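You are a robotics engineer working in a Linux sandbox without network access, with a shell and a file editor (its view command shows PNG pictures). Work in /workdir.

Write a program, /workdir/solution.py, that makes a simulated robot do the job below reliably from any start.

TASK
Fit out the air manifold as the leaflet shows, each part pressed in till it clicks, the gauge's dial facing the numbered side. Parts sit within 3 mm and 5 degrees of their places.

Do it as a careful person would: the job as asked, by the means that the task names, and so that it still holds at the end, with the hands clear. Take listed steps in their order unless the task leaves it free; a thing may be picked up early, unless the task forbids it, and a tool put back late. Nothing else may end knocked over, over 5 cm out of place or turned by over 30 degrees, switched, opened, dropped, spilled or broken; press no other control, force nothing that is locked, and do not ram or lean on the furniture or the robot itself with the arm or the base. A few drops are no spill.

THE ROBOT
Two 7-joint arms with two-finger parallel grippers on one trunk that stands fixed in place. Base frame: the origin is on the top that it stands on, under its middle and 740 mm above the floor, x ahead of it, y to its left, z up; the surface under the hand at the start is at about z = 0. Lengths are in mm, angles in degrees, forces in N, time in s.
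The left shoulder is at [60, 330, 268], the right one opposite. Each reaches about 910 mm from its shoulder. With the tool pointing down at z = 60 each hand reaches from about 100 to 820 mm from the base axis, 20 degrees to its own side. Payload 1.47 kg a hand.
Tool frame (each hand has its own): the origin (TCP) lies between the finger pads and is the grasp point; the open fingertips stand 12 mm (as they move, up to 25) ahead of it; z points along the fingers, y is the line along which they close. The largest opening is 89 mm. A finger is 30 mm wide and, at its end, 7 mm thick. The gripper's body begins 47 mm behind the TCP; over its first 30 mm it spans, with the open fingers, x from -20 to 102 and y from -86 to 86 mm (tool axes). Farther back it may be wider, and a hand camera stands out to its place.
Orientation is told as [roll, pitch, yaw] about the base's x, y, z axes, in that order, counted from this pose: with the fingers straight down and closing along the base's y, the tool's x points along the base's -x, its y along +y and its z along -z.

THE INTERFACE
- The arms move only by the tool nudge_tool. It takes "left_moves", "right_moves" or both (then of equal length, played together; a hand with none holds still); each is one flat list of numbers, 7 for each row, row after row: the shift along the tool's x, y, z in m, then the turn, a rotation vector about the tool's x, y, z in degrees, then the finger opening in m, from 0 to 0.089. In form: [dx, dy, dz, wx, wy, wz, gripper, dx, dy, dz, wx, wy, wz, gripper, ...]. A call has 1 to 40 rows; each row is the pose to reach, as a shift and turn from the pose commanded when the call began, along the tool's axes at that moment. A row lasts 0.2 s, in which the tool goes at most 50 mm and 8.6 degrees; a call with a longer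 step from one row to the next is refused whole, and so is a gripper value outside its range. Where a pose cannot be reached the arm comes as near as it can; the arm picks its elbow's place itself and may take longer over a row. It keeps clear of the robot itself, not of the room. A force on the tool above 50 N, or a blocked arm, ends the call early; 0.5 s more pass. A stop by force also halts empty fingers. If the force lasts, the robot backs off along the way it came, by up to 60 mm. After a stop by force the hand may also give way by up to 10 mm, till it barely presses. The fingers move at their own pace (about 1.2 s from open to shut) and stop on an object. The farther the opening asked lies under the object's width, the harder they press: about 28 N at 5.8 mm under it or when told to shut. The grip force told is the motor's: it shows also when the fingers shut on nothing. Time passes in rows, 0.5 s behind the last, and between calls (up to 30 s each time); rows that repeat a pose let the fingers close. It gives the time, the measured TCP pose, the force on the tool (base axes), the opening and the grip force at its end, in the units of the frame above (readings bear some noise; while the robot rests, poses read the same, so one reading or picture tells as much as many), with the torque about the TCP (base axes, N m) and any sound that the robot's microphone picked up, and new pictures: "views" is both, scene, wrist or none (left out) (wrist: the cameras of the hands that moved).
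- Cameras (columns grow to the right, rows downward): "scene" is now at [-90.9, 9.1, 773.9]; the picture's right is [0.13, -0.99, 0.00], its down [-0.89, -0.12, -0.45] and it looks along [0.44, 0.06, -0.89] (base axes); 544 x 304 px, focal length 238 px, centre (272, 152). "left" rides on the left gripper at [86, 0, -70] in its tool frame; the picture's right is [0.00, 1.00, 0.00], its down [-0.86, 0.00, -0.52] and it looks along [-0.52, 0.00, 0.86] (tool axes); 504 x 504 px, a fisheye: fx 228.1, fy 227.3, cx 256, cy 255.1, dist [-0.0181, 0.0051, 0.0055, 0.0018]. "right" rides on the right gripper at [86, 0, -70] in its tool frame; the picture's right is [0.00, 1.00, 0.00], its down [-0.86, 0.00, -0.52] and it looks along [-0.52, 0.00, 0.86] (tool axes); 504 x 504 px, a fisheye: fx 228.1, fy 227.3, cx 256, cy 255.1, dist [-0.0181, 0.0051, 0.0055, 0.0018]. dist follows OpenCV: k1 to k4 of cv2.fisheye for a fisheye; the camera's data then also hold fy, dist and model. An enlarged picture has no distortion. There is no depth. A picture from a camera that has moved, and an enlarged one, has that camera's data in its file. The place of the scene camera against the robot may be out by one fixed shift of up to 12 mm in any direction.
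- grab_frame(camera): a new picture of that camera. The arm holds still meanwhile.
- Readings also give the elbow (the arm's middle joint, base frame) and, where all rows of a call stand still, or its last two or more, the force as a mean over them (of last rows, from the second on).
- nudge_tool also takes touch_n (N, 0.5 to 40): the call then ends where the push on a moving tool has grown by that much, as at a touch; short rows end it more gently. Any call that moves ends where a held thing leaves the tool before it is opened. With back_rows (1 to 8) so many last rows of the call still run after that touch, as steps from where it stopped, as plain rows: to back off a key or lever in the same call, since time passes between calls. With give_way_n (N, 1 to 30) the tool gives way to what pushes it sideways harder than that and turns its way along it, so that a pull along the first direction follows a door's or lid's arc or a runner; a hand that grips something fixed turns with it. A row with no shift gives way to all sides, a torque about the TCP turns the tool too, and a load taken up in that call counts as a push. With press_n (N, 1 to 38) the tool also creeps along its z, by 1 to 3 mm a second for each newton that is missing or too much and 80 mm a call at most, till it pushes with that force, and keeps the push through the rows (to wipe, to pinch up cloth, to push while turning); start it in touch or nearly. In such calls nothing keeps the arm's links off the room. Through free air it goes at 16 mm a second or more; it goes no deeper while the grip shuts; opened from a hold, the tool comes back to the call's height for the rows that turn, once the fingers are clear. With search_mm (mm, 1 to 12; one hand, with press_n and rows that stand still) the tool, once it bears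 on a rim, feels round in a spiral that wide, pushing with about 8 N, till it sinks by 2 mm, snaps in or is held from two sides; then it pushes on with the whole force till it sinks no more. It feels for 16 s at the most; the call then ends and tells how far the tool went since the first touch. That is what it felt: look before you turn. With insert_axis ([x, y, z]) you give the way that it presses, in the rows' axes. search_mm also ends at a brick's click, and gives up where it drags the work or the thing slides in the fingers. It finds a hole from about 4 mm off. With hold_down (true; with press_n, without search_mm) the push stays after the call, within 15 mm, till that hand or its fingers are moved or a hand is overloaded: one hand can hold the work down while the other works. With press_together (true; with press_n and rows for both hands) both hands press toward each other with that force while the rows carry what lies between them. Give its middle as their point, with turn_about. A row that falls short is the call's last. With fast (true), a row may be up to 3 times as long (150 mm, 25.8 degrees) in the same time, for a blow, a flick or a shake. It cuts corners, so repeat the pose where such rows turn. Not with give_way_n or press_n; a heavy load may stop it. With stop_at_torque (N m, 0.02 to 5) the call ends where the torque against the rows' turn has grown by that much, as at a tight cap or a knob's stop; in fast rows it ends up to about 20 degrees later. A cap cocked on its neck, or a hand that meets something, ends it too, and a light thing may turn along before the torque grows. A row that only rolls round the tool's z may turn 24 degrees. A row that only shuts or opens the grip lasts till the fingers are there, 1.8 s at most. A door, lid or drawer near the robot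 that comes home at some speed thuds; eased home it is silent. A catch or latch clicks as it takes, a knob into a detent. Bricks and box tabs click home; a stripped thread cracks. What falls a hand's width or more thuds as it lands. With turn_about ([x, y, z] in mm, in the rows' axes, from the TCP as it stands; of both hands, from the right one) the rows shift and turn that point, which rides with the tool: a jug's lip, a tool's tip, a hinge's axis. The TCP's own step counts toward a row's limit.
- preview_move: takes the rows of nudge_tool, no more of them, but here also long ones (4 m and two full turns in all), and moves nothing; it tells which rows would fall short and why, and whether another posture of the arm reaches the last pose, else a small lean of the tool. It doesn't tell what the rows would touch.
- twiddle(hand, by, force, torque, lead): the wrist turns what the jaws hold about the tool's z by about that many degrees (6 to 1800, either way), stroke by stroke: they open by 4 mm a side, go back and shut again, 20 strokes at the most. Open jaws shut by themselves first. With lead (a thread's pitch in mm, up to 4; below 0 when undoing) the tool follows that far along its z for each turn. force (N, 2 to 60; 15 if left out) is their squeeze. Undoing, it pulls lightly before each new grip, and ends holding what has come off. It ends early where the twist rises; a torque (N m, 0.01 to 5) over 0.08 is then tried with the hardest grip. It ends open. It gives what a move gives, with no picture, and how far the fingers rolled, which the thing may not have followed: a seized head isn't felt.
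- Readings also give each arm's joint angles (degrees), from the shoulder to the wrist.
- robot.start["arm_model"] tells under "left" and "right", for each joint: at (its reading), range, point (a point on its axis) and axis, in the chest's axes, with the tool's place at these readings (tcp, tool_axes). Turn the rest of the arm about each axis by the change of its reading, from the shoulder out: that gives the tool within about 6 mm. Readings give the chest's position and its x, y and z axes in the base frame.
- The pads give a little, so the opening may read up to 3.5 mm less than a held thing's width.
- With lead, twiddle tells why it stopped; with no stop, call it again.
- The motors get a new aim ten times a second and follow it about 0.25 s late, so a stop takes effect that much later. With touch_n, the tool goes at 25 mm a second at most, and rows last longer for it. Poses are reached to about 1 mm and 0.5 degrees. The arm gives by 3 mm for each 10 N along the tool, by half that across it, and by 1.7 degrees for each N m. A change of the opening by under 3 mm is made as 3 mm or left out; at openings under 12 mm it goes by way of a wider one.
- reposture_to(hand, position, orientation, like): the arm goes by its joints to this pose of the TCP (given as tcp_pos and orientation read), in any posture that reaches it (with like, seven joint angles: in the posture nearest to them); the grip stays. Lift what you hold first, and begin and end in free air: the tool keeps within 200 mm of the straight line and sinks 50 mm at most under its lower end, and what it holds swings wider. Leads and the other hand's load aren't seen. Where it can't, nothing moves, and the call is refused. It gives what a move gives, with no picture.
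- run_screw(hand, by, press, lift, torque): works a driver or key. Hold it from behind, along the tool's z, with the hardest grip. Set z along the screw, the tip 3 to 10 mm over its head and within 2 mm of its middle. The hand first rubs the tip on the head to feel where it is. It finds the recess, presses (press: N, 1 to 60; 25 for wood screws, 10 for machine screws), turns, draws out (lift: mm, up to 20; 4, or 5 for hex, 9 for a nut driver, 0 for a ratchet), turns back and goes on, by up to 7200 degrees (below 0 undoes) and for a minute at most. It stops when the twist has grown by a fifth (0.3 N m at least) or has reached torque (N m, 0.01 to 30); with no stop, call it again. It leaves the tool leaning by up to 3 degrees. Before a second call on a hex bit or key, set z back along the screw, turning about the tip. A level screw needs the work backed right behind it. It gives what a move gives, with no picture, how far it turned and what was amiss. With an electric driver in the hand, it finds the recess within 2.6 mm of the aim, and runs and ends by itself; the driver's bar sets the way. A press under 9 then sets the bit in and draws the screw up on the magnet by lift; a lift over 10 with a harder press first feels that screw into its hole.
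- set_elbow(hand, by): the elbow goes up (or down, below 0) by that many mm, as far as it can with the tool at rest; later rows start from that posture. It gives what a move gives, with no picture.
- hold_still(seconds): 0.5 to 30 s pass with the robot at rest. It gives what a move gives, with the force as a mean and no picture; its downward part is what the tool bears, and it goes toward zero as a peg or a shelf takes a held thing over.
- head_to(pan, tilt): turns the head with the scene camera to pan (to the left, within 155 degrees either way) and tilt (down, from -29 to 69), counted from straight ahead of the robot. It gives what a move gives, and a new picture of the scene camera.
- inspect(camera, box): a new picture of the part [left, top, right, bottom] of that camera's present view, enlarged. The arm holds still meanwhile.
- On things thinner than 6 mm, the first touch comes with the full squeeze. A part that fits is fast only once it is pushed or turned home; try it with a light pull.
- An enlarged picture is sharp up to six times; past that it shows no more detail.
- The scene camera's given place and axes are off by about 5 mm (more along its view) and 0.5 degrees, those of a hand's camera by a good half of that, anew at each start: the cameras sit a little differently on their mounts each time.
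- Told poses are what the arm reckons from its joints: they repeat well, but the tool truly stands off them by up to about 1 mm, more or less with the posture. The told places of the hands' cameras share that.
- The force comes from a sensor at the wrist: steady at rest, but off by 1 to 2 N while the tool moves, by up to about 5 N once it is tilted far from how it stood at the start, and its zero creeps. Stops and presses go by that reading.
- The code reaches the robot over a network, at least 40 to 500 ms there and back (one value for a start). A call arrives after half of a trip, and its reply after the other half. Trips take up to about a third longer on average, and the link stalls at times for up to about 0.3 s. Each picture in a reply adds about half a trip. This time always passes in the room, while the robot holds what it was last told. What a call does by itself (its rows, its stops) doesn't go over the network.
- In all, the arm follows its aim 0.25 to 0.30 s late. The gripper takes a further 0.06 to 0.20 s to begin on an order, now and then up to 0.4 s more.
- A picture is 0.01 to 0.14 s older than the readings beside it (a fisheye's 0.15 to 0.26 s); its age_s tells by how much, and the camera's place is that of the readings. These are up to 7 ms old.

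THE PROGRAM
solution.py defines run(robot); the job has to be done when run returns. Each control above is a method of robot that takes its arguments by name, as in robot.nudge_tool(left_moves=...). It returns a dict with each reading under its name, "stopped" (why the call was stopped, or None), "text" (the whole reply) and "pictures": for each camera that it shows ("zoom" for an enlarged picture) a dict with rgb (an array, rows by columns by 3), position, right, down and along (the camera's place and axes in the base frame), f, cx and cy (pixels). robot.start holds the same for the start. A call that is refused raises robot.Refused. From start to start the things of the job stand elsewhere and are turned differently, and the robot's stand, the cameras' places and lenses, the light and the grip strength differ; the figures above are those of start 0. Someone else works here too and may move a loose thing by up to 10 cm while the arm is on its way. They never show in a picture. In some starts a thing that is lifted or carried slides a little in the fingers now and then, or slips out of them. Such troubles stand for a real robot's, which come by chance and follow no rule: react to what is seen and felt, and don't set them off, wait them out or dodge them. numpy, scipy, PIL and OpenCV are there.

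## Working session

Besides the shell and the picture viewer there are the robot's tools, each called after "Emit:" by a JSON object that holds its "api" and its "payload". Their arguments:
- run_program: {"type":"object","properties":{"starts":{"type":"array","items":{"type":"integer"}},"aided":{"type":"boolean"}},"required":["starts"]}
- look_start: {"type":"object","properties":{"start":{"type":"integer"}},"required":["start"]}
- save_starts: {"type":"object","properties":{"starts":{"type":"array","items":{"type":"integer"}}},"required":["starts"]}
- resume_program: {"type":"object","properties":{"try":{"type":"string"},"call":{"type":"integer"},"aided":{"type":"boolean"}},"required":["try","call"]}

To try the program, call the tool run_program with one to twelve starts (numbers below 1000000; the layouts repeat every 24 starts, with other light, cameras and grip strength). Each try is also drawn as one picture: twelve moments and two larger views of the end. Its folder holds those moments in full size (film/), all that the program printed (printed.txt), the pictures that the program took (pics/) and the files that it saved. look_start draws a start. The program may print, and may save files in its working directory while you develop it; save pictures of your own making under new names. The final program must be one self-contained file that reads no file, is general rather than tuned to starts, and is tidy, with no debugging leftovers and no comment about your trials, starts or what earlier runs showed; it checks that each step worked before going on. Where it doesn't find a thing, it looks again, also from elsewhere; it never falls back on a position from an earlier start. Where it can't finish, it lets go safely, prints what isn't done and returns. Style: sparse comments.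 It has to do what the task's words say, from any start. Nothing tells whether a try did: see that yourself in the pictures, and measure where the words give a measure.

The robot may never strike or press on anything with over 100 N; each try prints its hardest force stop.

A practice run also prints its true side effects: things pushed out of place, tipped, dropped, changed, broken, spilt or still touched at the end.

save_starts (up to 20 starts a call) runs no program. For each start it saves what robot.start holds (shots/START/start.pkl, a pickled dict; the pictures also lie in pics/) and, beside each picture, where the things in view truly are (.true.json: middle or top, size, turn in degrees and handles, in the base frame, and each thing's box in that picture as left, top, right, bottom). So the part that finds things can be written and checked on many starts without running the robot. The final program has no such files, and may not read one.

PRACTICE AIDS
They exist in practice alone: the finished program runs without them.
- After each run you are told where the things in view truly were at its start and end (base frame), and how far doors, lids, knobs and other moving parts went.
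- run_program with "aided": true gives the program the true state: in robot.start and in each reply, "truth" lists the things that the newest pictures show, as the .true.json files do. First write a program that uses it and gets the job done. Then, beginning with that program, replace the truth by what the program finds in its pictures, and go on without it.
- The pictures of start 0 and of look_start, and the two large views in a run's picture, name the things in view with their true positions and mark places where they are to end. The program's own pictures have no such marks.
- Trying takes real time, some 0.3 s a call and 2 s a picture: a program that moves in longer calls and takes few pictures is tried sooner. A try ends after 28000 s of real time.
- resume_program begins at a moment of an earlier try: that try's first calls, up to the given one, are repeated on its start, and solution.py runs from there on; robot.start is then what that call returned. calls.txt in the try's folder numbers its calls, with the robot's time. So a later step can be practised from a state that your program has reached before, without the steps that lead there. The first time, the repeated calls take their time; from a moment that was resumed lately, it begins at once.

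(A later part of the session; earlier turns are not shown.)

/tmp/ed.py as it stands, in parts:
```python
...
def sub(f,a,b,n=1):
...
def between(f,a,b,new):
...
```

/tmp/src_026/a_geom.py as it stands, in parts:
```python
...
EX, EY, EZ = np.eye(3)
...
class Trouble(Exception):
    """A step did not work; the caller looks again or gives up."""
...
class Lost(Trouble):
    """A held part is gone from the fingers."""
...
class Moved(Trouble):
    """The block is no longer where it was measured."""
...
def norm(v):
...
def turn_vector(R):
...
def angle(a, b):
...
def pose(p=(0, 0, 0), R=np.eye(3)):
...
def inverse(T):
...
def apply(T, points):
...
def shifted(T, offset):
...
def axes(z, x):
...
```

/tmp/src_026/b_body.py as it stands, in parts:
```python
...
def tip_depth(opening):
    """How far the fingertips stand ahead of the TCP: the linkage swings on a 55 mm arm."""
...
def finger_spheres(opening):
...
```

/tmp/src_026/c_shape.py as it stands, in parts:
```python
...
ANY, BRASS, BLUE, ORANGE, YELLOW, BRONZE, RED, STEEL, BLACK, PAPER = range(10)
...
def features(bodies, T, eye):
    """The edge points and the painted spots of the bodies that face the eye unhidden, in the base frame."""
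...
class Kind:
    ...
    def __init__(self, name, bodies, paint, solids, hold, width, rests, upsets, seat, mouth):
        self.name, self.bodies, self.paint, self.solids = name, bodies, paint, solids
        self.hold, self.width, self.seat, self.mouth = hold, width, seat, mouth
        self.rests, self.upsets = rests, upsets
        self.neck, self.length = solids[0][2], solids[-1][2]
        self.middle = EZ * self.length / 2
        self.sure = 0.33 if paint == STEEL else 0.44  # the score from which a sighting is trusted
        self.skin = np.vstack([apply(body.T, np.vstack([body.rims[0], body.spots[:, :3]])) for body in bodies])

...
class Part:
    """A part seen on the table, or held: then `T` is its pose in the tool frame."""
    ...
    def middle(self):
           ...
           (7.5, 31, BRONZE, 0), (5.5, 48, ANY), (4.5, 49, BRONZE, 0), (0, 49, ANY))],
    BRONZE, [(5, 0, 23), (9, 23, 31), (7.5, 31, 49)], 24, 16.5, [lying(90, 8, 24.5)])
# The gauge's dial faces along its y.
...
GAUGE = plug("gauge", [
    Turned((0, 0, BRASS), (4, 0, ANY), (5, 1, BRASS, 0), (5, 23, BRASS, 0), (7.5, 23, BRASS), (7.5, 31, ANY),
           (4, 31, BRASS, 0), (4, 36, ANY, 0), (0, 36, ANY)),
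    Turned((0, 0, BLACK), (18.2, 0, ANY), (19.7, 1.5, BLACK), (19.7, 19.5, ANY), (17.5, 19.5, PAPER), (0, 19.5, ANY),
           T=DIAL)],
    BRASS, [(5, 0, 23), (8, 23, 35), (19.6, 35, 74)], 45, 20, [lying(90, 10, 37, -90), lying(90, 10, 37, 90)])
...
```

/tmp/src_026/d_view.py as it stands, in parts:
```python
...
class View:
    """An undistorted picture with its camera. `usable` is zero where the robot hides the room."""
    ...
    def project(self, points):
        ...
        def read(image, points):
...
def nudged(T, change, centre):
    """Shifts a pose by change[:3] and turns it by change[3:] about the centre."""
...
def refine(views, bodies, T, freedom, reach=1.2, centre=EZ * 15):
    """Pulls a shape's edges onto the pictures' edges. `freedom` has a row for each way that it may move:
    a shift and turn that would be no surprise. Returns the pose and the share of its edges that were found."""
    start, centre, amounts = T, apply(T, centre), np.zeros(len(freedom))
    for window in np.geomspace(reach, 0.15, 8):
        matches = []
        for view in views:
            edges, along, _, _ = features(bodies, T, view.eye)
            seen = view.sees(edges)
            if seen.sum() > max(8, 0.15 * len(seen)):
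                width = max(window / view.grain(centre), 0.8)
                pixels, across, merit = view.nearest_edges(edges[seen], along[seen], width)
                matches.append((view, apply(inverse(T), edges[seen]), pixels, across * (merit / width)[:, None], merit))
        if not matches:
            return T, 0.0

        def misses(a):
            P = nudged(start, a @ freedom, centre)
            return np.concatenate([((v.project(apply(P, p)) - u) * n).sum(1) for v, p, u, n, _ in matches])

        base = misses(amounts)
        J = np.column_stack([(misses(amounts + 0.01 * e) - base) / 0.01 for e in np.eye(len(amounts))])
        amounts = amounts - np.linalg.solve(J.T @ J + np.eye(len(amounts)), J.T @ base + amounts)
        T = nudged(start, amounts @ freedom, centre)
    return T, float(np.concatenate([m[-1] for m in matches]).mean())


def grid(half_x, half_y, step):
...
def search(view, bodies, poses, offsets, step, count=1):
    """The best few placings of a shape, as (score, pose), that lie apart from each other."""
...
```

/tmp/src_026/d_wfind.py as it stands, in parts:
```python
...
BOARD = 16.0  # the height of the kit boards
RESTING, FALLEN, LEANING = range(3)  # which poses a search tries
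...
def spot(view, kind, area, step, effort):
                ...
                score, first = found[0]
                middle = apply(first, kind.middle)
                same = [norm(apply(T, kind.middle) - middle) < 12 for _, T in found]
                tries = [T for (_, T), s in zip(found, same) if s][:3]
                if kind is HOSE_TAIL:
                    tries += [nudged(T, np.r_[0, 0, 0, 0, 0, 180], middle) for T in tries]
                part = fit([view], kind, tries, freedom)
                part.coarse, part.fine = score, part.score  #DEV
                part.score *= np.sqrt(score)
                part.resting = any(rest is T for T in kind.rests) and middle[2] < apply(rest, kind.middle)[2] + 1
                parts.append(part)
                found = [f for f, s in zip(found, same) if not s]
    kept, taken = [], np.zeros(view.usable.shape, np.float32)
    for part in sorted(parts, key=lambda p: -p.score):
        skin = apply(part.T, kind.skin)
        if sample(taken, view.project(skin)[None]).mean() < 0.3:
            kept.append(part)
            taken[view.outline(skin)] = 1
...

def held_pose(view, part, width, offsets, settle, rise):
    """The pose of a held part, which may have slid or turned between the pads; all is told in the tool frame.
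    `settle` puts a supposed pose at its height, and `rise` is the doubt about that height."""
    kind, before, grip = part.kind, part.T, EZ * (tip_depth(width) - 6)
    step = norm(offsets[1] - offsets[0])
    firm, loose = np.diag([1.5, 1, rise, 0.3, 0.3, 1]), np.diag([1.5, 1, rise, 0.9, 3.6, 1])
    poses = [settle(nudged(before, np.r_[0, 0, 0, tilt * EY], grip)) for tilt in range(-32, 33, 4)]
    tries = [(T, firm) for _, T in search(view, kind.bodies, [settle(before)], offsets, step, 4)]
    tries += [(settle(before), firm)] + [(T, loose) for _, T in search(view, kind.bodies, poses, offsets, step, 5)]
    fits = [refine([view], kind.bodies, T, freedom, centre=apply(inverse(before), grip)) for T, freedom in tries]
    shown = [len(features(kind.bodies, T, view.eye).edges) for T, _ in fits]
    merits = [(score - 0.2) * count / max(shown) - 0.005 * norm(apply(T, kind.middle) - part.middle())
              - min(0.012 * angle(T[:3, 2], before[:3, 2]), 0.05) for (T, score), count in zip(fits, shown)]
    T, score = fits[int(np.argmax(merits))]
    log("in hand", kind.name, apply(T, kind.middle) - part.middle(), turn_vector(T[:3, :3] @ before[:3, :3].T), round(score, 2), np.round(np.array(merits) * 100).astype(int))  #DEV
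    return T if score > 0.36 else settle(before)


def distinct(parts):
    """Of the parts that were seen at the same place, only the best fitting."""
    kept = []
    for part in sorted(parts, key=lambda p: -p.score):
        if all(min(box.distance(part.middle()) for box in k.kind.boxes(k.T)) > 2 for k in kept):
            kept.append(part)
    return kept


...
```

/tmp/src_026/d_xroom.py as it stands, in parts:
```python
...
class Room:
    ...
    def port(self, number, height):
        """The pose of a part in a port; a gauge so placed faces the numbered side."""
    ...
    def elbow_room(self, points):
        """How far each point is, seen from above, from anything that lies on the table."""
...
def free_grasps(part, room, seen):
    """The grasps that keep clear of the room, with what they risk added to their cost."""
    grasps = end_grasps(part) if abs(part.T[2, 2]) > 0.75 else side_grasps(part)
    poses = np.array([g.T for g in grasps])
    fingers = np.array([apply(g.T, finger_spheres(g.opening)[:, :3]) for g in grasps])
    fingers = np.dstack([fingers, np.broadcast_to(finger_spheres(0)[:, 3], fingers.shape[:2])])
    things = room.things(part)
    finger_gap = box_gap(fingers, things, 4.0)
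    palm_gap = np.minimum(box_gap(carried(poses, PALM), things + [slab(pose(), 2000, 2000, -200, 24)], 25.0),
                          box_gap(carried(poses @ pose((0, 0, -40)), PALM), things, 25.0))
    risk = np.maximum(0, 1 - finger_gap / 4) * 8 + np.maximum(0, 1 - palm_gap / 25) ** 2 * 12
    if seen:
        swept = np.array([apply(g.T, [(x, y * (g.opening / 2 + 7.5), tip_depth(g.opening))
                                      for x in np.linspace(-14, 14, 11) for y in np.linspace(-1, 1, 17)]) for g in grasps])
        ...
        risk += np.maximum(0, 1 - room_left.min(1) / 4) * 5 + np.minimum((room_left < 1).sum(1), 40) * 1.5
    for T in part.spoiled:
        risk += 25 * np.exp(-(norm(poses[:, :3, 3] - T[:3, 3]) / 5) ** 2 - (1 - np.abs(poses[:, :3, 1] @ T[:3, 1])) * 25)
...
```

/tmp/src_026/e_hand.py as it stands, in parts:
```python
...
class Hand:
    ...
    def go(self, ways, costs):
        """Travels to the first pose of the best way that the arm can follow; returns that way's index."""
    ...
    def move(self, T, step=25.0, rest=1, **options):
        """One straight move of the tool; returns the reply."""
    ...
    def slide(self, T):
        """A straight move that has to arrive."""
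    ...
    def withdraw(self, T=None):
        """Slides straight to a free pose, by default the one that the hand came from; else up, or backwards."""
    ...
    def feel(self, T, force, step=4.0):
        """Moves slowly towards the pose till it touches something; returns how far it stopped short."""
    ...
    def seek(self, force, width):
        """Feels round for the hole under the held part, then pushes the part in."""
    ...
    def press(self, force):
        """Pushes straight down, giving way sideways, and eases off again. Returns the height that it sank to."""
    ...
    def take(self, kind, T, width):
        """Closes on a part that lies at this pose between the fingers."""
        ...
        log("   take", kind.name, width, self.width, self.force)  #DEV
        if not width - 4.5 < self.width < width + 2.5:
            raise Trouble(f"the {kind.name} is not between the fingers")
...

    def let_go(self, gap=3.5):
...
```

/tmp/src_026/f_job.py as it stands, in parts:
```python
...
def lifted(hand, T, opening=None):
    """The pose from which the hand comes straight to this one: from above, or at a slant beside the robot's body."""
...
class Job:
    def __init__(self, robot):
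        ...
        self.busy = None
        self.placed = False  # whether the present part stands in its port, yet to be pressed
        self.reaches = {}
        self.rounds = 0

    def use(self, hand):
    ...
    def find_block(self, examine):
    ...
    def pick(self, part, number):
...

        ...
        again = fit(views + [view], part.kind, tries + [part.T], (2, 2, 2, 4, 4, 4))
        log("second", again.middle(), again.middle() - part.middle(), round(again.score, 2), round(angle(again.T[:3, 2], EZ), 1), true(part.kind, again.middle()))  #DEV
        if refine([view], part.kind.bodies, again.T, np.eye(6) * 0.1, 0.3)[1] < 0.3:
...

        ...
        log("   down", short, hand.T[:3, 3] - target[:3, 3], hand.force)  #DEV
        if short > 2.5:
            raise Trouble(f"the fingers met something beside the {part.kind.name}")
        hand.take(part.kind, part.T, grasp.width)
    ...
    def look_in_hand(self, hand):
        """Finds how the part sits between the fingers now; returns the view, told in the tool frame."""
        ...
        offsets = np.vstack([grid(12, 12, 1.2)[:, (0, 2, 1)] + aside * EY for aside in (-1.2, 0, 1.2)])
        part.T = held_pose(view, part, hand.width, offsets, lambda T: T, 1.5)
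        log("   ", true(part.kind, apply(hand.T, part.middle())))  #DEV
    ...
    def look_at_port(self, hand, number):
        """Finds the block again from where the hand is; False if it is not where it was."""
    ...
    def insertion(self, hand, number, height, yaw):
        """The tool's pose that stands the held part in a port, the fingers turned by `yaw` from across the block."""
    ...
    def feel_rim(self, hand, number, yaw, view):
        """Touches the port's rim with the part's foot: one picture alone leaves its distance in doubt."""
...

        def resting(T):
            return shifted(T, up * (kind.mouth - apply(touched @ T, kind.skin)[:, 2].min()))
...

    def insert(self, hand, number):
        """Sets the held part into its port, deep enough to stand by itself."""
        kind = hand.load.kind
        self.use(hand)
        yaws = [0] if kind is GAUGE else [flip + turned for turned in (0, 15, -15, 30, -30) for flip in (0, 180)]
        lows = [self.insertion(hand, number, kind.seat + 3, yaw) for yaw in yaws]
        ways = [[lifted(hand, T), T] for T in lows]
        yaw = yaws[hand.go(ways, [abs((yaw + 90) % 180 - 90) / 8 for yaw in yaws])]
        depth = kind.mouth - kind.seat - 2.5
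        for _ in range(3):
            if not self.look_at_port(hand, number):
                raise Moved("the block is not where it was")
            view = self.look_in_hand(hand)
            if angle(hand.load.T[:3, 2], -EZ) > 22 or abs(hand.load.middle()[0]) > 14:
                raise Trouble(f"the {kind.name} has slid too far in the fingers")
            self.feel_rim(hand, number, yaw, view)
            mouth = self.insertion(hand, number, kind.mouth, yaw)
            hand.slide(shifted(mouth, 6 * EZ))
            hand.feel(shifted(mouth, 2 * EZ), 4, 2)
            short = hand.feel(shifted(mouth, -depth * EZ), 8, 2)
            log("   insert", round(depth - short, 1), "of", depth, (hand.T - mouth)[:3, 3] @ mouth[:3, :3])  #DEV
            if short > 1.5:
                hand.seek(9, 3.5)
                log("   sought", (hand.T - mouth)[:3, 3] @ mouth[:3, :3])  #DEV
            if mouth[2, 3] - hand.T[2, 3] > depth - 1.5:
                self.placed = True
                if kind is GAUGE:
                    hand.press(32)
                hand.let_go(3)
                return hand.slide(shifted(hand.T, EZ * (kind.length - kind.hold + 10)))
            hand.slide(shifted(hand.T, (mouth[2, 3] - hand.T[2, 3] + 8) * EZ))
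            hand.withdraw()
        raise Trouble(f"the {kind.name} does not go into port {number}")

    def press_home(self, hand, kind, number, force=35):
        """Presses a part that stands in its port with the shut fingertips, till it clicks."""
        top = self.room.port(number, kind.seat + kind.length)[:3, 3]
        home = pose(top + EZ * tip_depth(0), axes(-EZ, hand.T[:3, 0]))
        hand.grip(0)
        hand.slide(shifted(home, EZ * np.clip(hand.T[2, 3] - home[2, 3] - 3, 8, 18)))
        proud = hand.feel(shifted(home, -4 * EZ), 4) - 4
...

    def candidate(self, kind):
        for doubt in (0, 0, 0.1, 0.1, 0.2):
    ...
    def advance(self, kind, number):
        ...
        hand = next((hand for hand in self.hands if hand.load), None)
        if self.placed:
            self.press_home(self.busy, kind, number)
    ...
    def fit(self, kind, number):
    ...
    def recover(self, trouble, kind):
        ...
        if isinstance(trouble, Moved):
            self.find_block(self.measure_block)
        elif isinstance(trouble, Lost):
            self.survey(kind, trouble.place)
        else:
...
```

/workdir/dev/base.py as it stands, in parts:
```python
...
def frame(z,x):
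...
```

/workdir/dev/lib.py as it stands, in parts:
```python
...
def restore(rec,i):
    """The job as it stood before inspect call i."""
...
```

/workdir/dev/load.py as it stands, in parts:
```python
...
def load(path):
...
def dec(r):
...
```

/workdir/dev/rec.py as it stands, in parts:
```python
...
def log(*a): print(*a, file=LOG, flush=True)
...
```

View /tmp/b.png

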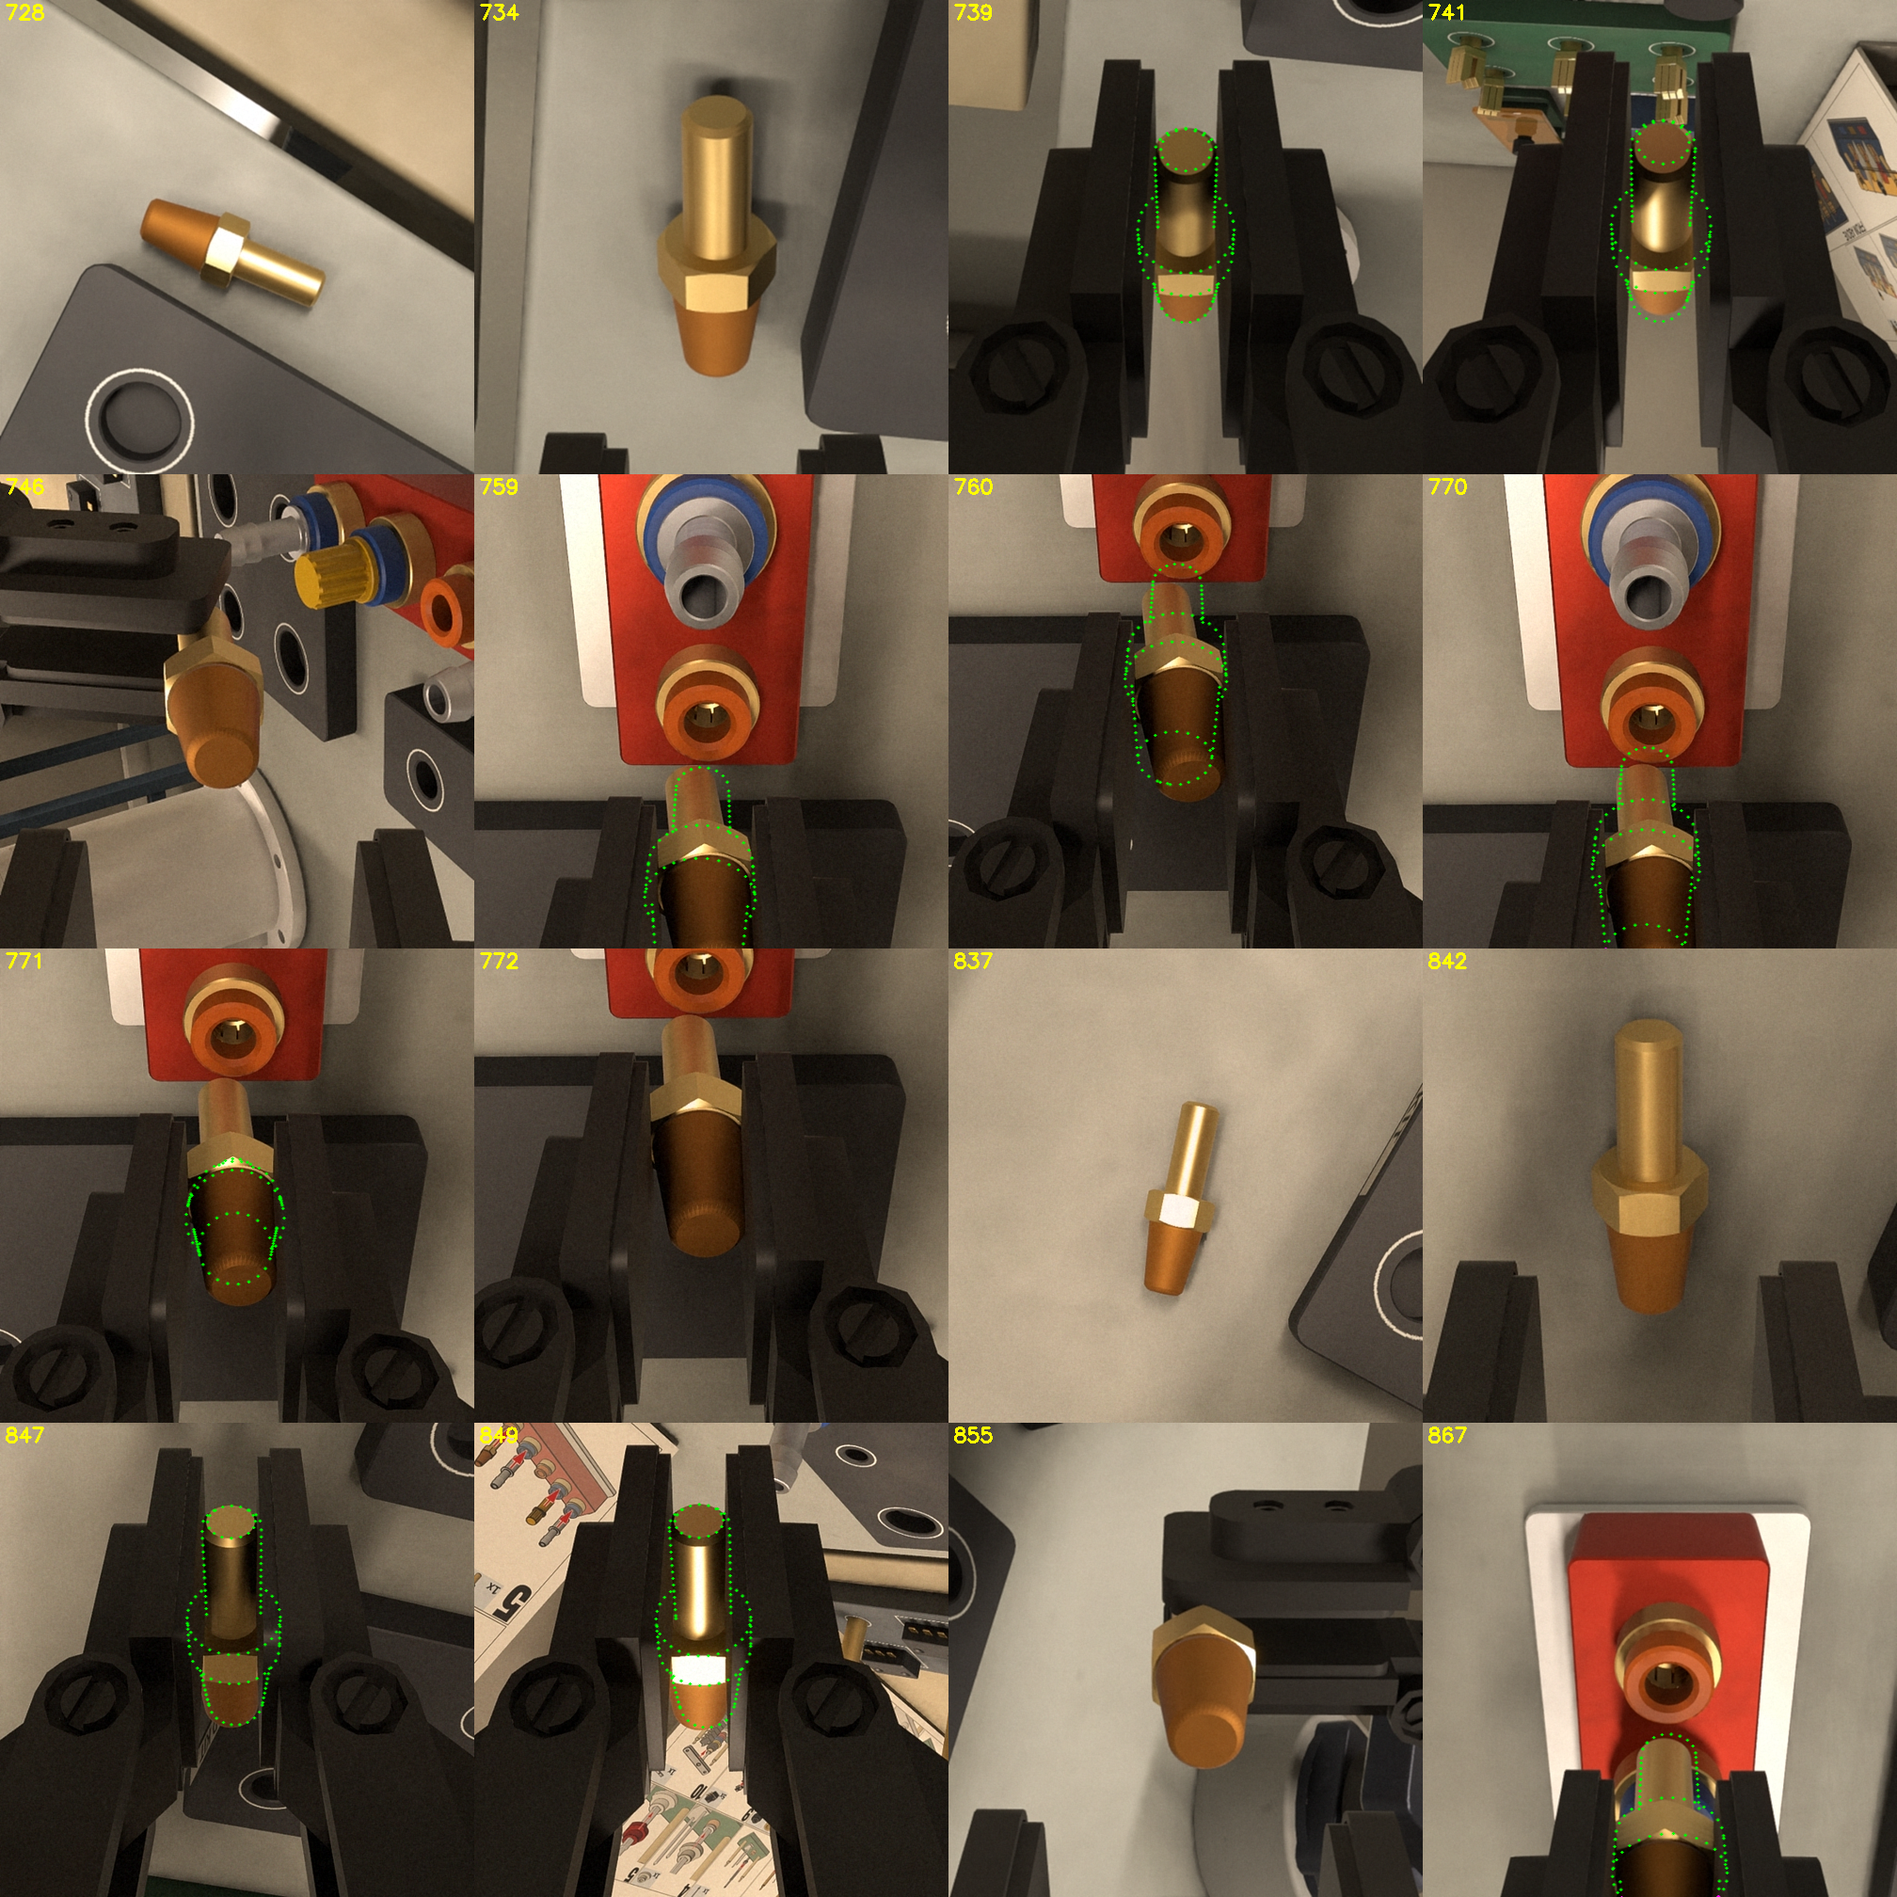

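```bash
cd /workdir && cat dev/ed.py && cat > /tmp/e1.py <<'E'
exec(open('/workdir/dev/ed.py').read())
sub('d_view.py','if seen.sum() > max(8, 0.15 * len(seen)):','if seen.sum() > np.clip(0.15 * len(seen), 8, 40):')
# silencer
sub('c_shape.py','(7.5, 31, 49)], 24, 16.5,','(7.5, 31, 49)], 22, 16.5,')
sub('c_shape.py','self.sure = 0.33 if paint == STEEL else 0.44','self.sure = {STEEL: 0.33, BRONZE: 0.38}.get(paint, 0.44)')
sub('d_wfind.py','''                part.score *= np.sqrt(score)
''','''                part.score *= np.sqrt(score) * (0.93 if effort == LEANING else 1)
''')
between('d_wfind.py','def held_pose(','def distinct(','''def held_pose(view, part, width, offsets, settle, rise, up):
    """The pose of a held part, which may have slid or turned between the pads; all is told in the tool frame.
    `settle` puts a supposed pose at its height, and `rise` is the doubt about that height."""
    kind, before, grip = part.kind, part.T, EZ * (tip_depth(width) - 6)
    step, held = norm(offsets[1] - offsets[0]), apply(inverse(before), grip)
    firm, loose = np.diag([1, 1, rise, 0.3, 0.3, 1]), np.diag([1, 1, rise, 1.5, 3.6, 1])
    poses = [settle(nudged(before, np.r_[0, 0, 0, tilt * EY], grip)) for tilt in range(-32, 33, 4)]
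    slides = np.arange(-8, 8.1, step)[:, None] * up * (1, 0, 1)
    tries = [(T, firm) for _, T in search(view, kind.bodies, [settle(before)], offsets, step, 4)]
    tries += [(settle(T), firm) for T in (before, search(view, kind.bodies, [before], slides, step)[0][1])]
    tries += [(T, loose) for _, T in search(view, kind.bodies, poses, offsets, step, 5)]
    fits = [refine([view], kind.bodies, T, freedom, centre=held) for T, freedom in tries]
    shown = np.array([len(features(kind.bodies, T, view.eye).edges) for T, _ in fits])
    merits = (np.array([score for _, score in fits]) - 0.2) * shown / shown.max()
    for i, (T, _) in enumerate(fits):
        shift = apply(T, held) - grip
        merits[i] -= 0.004 * norm(shift) + min(0.018 * norm(np.cross(shift, up)), 0.1)
        merits[i] -= min(0.012 * angle(T[:3, 2], before[:3, 2]), 0.05)
    T, score = fits[merits.argmax()]
    log("in hand", kind.name, apply(T, kind.middle) - part.middle(), turn_vector(T[:3, :3] @ before[:3, :3].T), round(score, 2), np.round(np.array(merits) * 100).astype(int))  #DEV
    return T if score > 0.36 else settle(before)


''')
sub('f_job.py','held_pose(view, part, hand.width, offsets, lambda T: T, 1.5)','held_pose(view, part, hand.width, offsets, lambda T: T, 1.2, hand.T[2, :3])')
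between('f_job.py','        def resting(T):','    def insert(self','''        def resting(T, way=up):
            return shifted(T, way / (way @ up) * (kind.mouth - apply(touched @ T, kind.skin)[:, 2].min()))

        part.T = resting(part.T, view.eye - part.middle())
        part.T = held_pose(view, part, hand.width, grid(14, 1.8, 0.6) @ axes(up, EX).T, resting, 0.1, up)

''')
E
python3 /tmp/e1.py; ls dev
```

```text
import re
def sub(f,a,b,n=1):
    s=open('/workdir/src/'+f).read()
    assert s.count(a)>=1,(f,a[:60])
    assert n!=1 or s.count(a)==1,(f,'many',a[:60])
    open('/workdir/src/'+f,'w').write(s.replace(a,b))
def between(f,a,b,new):
    s=open('/workdir/src/'+f).read(); i=s.index(a); j=s.index(b,i+1) if b else len(s)
    open('/workdir/src/'+f,'w').write(s[:i]+new+s[j:])
base.py
brief.sh
calls.py
ed.py
fitc.py
inhand.py
last.sh
lg.sh
lib.py
load.py
main1.py
mk.sh
probe.py
probe_an.py
rec.py
refus.py
res.py
survey1.py
survey2.py
t_ins.py
t_plan.py
tails.py
tune.py
tune2.py
tune3.py
x.sh
```

```bash
cd /workdir && cat > dev/t_hand.py <<'E'
exec(open('/workdir/dev/lib.py').read())
import glob
def log(*a): pass
np.set_printoptions(precision=1,suppress=True,linewidth=200)
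errs=[]
for run in sys.argv[1:]:
    rec=load('runs/'+run)
    for i in range(1,len(rec)-1):
        if rec[i][0]=='inspect' and rec[i][3] and rec[i][3]['hands'][rec[i][1]['camera']]['load'] and not isinstance(rec[i][2],str):
            job,hand,view=restore(rec,i); part=hand.load
            if norm(view.project(apply(hand.T,part.middle()))-252)>50: continue
            view=View(dec(rec[i][2])['pictures']['zoom'],hand.correction@inverse(hand.T),hand.tint)
            own=[t for t in rec[i][2].get('truth') or [] if all(w in t['name'] for w in part.kind.name.split())]
            if not own: continue
            t=min((apply(inverse(hand.T),t['centre']) for t in own),key=lambda c:norm(c-part.middle()))
            offsets = np.vstack([grid(12, 12, 1.2)[:, (0, 2, 1)] + aside * EY for aside in (-1.2, 0, 1.2)])
            T=held_pose(view,part,hand.width,offsets,lambda T:T,1.2,hand.T[2,:3])
            e0,e1=t-part.middle(),t-apply(T,part.kind.middle)
            errs.append((norm(e0),norm(e1)))
            if norm(e0)>2.5 or norm(e1)>2.5: print(run,i,part.kind.name,'before',e0,'after',e1,'turned',turn_vector(T[:3,:3]@part.T[:3,:3].T))
print(len(errs),np.mean(errs,0))
E
time python3 dev/t_hand.py 026_start0 026_start8 023_start0 023_start1 023_start2 023_start8 021_start8
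```

```text
026_start0 231 large cartridge before [ 1.9 -1.4 -1. ] after [ 0.5 -0.8 -1.1] turned [-0.2  0.1  0. ]
026_start0 276 small cartridge before [ 1.1 -0.1  3.9] after [ 0.2 -1.3 -1.1] turned [ 0.3  6.3 -0. ]
026_start0 343 blue collet before [-2.7  0.1  0.6] after [-2.5 -0.   0.7] turned [ 0.  -0.1 -0. ]
026_start0 374 orange collet before [ 0.7  0.2 -4. ] after [-1.5 -0.3  0.7] turned [-0.  -0.1 -0. ]
026_start0 458 blue collet before [-2.9  0.5  1.2] after [-2.5 -0.2  0.6] turned [-0.  -0.2 -0. ]
026_start0 655 hose tail before [-0.4  0.3 -2.2] after [ 0.9  0.8 -2.5] turned [0.  0.  0.3]
026_start0 741 silencer before [ 2.8  0.7 -3.7] after [ 4.   0.3 -4.4] turned [0.  0.  0.9]
026_start0 760 silencer before [-2.7 -0.8  4.7] after [-2.9 -0.9  3.9] turned [ 0.2 -0.   0. ]
026_start0 771 silencer before [-4.1 -0.9 -0.1] after [-4.  -1.1 -0.5] turned [ 0.1 -0.1  0. ]
026_start0 772 silencer before [ 9.8 -2.1 -2.5] after [ 9.9 -2.  -2.7] turned [ 0.1 -0.1  0.3]
026_start0 849 silencer before [ 1.5 -0.5 -2.6] after [ 1.5  0.3 -2.7] turned [ 0.  -0.  -0.8]
023_start0 142 large cartridge before [-1.3 -0.   2.4] after [-1.6 -0.2  0.1] turned [-0.1 -0.9  0. ]
89 [1.7 1.6]
real	0m38.722s
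user	0m39.080s
sys	0m0.613s
```

```bash
cd /workdir && cat > /tmp/e2.py <<'E'
exec(open('/workdir/dev/ed.py').read())
# second look: never below the table
sub('f_job.py','''        log("second", again.middle()''','''        lowest = apply(again.T, part.kind.skin)[:, 2].min()
        if lowest < 0.5:
            again = fit(views + [view], part.kind, [shifted(again.T, -lowest * ray)], (2, 2, 0.1, 1, 1, 2))
        log("second", again.middle()''')
# clutter: the fingers thicken above their tips
between('d_xroom.py','        swept = np.array(','    for T in part.spoiled','''        swept = np.array([apply(g.T, [(x, y * g.opening / 2, tip_depth(g.opening))
                                      for x in np.linspace(-14, 14, 11) for y in np.linspace(-1, 1, 11)]) for g in grasps])
        swept = np.concatenate([fingers, np.dstack([swept, np.zeros(swept.shape[:2])])], 1)
        above = np.maximum(0, swept[..., 2] - BOARD)
        room_left = np.hypot(room.elbow_room(swept), 2 * above) - swept[..., 3]
        risk += np.clip(1 - room_left.min(1) / 5, 0, 2) * 6 + np.minimum((room_left < 1).sum(1), 40) * 1.5
''')
sub('f_job.py','''        if short > 2.5:
            raise Trouble("the hands touched''','''        if short > 4:
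            raise Trouble("the hands touched''')
between('f_job.py','    def insert(self','    def candidate(','''    def insert(self, hand, number):
        """Sets the held part into its port, deep enough to stand by itself."""
        kind = hand.load.kind
        self.use(hand)
        yaws = [0] if kind is GAUGE else [flip + turned for turned in (0, 15, -15, 30, -30) for flip in (0, 180)]
        lows = [self.insertion(hand, number, kind.seat + 3, yaw) for yaw in yaws]
        ways = [[lifted(hand, T), T] for T in lows]
        yaw = yaws[hand.go(ways, [abs((yaw + 90) % 180 - 90) / 8 for yaw in yaws])]
        for _ in range(3):
            if not self.look_at_port(hand, number) and not self.block_checked:
                raise Moved("the block is not where it was")
            self.block_checked = False
            view = self.look_in_hand(hand)
            if angle(hand.load.T[:3, 2], -EZ) > 22 or abs(hand.load.middle()[0]) > 14:
                raise Trouble(f"the {kind.name} has slid too far in the fingers")
            self.feel_rim(hand, number, yaw, view)
            mouth = self.insertion(hand, number, kind.mouth, yaw)
            fingertips = apply(mouth, finger_spheres(hand.width)[:, :3])[:, 2].min()
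            depth = min(kind.mouth - kind.seat - 2.5, fingertips - kind.mouth - 1)
            if depth < 3:
                raise Trouble(f"the {kind.name} sits too deep in the fingers")
            hand.slide(shifted(mouth, 6 * EZ))
            hand.feel(shifted(mouth, 2 * EZ), 4, 2)
            short = hand.feel(shifted(mouth, -depth * EZ), 8, 2)
            log("   insert", round(depth - short, 1), "of", round(depth, 1), (hand.T - mouth)[:3, 3] @ mouth[:3, :3])  #DEV
            if short > min(1.5, depth / 4):
                hand.seek(9, 3.5)
                log("   sought", (hand.T - mouth)[:3, 3] @ mouth[:3, :3])  #DEV
            if mouth[2, 3] - hand.T[2, 3] > 0.72 * depth:
                self.presses = 3
                hand.let_go(3)
                return hand.slide(shifted(hand.T, EZ * (kind.length - kind.hold + 12)))
            hand.slide(shifted(hand.T, (mouth[2, 3] - hand.T[2, 3] + 8) * EZ))
            hand.withdraw()
        raise Trouble(f"the {kind.name} does not go into port {number}")

    def press_home(self, hand, kind, number):
        """Presses a part that stands in its port with the shut fingertips, till it clicks."""
        top = self.room.port(number, kind.seat + kind.length)
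        home = pose(top[:3, 3] + EZ * tip_depth(0), axes(-EZ, hand.T[:3, 0]))
        self.presses -= 1
        if not self.presses:
            self.room.loose.append(Part(kind, self.room.port(number, kind.seat + 2)))
            raise Trouble(f"the {kind.name} has to be set into port {number} anew")
        hand.grip(0)
        hand.slide(shifted(home, EZ * np.clip(hand.T[2, 3] - home[2, 3] - 3, 8, 18)))
        proud = hand.feel(shifted(home, -4 * EZ), 4) - 4
        log("   top", hand.T[:3, 3] - home[:3, 3], hand.force, hand.clicked)  #DEV
        if proud < -3:
            self.presses = 0
            raise Lost(f"the {kind.name} is not in port {number}", top[:3, 3])
        proud = hand.press(35 if proud < 5 else 12) - home[2, 3]
        log("HOME", kind.name, number, hand.clicked, round(proud, 1), hand.T[:2, 3] - home[:2, 3])  #DEV
        if proud > (1.6 if hand.clicked else 0.8):
            raise Trouble(f"the {kind.name} has not clicked into port {number}")
        self.presses = 0
        self.room.fitted.append((kind, number))
        hand.move(shifted(hand.T, 10 * EZ))
        hand.withdraw(lifted(hand, hand.aim))

''')
sub('f_job.py','        self.placed = False  # whether the present part stands in its port, yet to be pressed\n','        self.presses = 0  # the tries that are left for pressing home the part that stands in its port\n        self.block_checked = False\n')
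sub('f_job.py','        if self.placed:','        if self.presses:')
sub('f_job.py','''            self.find_block(self.measure_block)
''','''            self.find_block(self.measure_block)
            self.block_checked = True
''')
E
python3 /tmp/e2.py; grep -h "^HOME" runs/02[1-6]*/log.txt | awk '{print $2,$3,$4,$5,$6}' | sort | awk '{printf "%s; ",$0}'; echo; grep -h -B6 "^HOME gauge" runs/0*/log.txt | cut -c1-150
```

```text
blue collet 1 True 0.4; blue collet 1 True 0.5; blue collet 2 True 0.5; blue collet 4 True 0.5; gauge 3 True 0.6 [1.1; hose tail 1 True 1.7; hose tail 1 True 1.8; hose tail 1 True 2.0; hose tail 1 True 2.1; hose tail 4 True 0.5; large cartridge 1 True -0.6; large cartridge 1 True 0.2; large cartridge 1 True 0.2; large cartridge 1 True 0.3; large cartridge 1 True 0.5; large cartridge 1 True 0.7; large cartridge 2 True 0.0; large cartridge 2 True 0.3; large cartridge 2 True 0.3; large cartridge 2 True 0.5; large cartridge 2 True 0.5; large cartridge 4 True 0.4; large cartridge 4 True 0.4; large cartridge 4 True 0.6; large cartridge 4 True 0.6; orange collet 3 True 0.5; orange collet 5 True 0.5; silencer 5 True 0.6 [-2.5; small cartridge 3 True 0.4; small cartridge 3 True 0.6; small cartridge 3 True 0.8; small cartridge 3 True 0.9; small cartridge 5 True 0.5; small cartridge 5 True 0.6; stopper 2 True 0.6 [-1.4; 
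   go: reposture_to was refused: it found no way there; nothing moved
port 3 [-0.3 -0.6  0.5] -0.02 0.81
in hand gauge [ 0.1 -0.6 -0. ] [ 0.6 -2.  -0.2] 0.65 0.65
   insert (0, 0) depth 18.7 of 19 [0.1 0.6] [0.4 2.3 0.1]
   press 32 [316.   78.2 102.5] [-0.9 -2.4 27.2] True
   top [-0.1 -0.5  0.1] [-0.1 -0.2  0.7] True
HOME gauge 3 True 0.1 [-0.1 -0.5]
--
    TRUE[-1.1  0.4  0.4] 0
   rim 0.5
in hand gauge [-0.4 -0.   0.4] [ 0.  -0.3 -0.1] 0.74 [52 52 54 28 52 30 18 20 19  9]
   insert 20.7 of 20.5 [-0.4  0.2 20.7]
   bear {'press_n': 32, 'give_way_n': 3} [325.4  75.2 104.7] [-2.  -0.8 27.1] True
   top [1.1 1.  0.5] [-0.8 -0.2  0.8] True
HOME gauge 3 True 0.6 [1.1 1. ]
```

```bash
cd /workdir && cat > /tmp/e3.py <<'E'
exec(open('/workdir/dev/ed.py').read())
sub('f_job.py','''                self.presses = 3
''','''                self.placed = True
                if kind is GAUGE:
                    hand.clicked = False
                    hand.press(32)
''')
between('f_job.py','    def press_home(self','    def candidate(','''    def press_home(self, hand, kind, number):
        """Presses a part that stands in its port with the shut fingertips, till it clicks."""
        top = self.room.port(number, kind.seat + kind.length)[:3, 3]
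        home = pose(top + EZ * tip_depth(0), axes(-EZ, hand.T[:3, 0]))
        hand.grip(0)
        for force, slack in ((35, 0), (38, 0.7), (38, 0.7)):
            hand.slide(shifted(home, EZ * np.clip(hand.T[2, 3] - home[2, 3] - 3, 8, 30)))
            proud = hand.feel(shifted(home, -4 * EZ), 4) - 4
            log("   top", hand.T[:3, 3] - home[:3, 3], hand.force, hand.clicked)  #DEV
            if proud < -3:
                self.placed = False
                raise Lost(f"the {kind.name} is not in port {number}", top)
            if not (kind is GAUGE and hand.clicked and proud < 1.2):
                proud = hand.press(force if proud < 5 else 12) - home[2, 3]
            log("HOME", kind.name, number, hand.clicked, round(proud, 1), hand.T[:2, 3] - home[:2, 3])  #DEV
            seated = proud < slack + (1.5 if hand.clicked else 0.5)
            if seated:
                self.placed = False
                self.room.fitted.append((kind, number))
            hand.move(shifted(hand.T, 10 * EZ))
            if seated:
                return hand.withdraw(lifted(hand, hand.aim))
        self.take_out(hand, kind, number, proud)

    def take_out(self, hand, kind, number, proud):
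        """Lifts a part that will not go home out of its port again."""
        T = self.room.port(number, kind.seat + proud)
        across = T[:3, 0] * np.sign(T[:3, 0] @ hand.T[:3, 0])
        target = pose(apply(T, EZ * (kind.hold + tip_depth(kind.width))), axes(-EZ, across))
        hand.grip(kind.width + 12)
        hand.slide(shifted(target, EZ * (kind.length - kind.hold + 8)))
        hand.feel(target, 4)
        hand.take(kind, T, kind.width)
        hand.load.use, self.placed = "head", False
        hand.withdraw(lifted(hand, hand.aim))

''')
sub('f_job.py','        self.presses = 0  # the tries that are left for pressing home the part that stands in its port\n','        self.placed = False  # whether the present part stands in its port, yet to be pressed\n')
sub('f_job.py','        if self.presses:','        if self.placed:')
sub('e_hand.py','if not width - 4.5 < self.width','if not width - 3.8 < self.width')
E
python3 /tmp/e3.py; dev/mk.sh; cat dev/t_plan.py | head -50
```

```text
import sys,time; sys.path.insert(0,'/workdir/dev')
from lib import *
def layout(s):
    rec=load(f'runs/016_start{s}'); T={}
    for n,k,r,_ in rec:
        if isinstance(r,dict):
            for t in r.get('truth') or []: T[t['name'],tuple(np.round(np.array(t['centre'][:2])/15))]=t
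    job=Job(Fake(rec)); r=job.room
    for t in T.values():
        c=np.array(t['centre'])
        if 'manifold block' in t['name']: r.block=pose(c*(1,1,0),turn(EZ*t['yaw'])); r.middle=c[1]
        for k in KINDS:
            if all(w in t['name'] for w in k.name.split()):
                P=pose(R=turn(EZ*t['yaw']))@(k.rests[0] if t['tilt']>45 or k.length<30 else pose()); r.loose.append(Part(k,shifted(P,c-apply(P,k.middle))))
    r.cards=[slab(pose((613,r.middle,80),axes([-0.85,0,0.53],np.array([0,-1.,0]))),220,165,-76,76),slab(pose((1115,0,0)),500,2000,0,280)]
    for h in job.hands: h.choose_rests()
    for h in job.hands: h.q=h.rests[0]; h.T=h.aim=h.arm.fk(h.q); h.width=30
    return job,list(T.values())
if __name__=='__main__':
  for s in map(int,sys.argv[1:]):
    job,truth=layout(s)
    out=[f'== {s} '+' '.join(f'{h.q.round()} {h.T[:3,3].round()}' for h in job.hands)]
    for p in list(job.room.loose):
        if p.score<p.kind.sure: continue
        p.T=straightened(p); num=[n for k,n in STEPS if k is p.kind][0]; line=''; best=99
        for h in job.hands:
            g,w=job.grasp_ways(h,p,num,False); pl=h.postures(w,[x.cost for x in g],h.partner.rests[0])
            if pl: gg=g[pl[0].way]; line+=f' | {h.name[0]} {pl[0].cost:.0f} {gg.use} g{gg.cost:.0f} t{angle(gg.T[:3,2],-EZ):.0f} out{(w[pl[0].way][0]-gg.T)[:3,3].round().astype(int)} J6 {pl[0].q[5]:.0f}'; best=min(best,pl[0].cost)
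        if best>10: out.append(f'{p.kind.name[:9]} {p.middle()[:2].round()} '+line)
    print('\n'.join(out))
```

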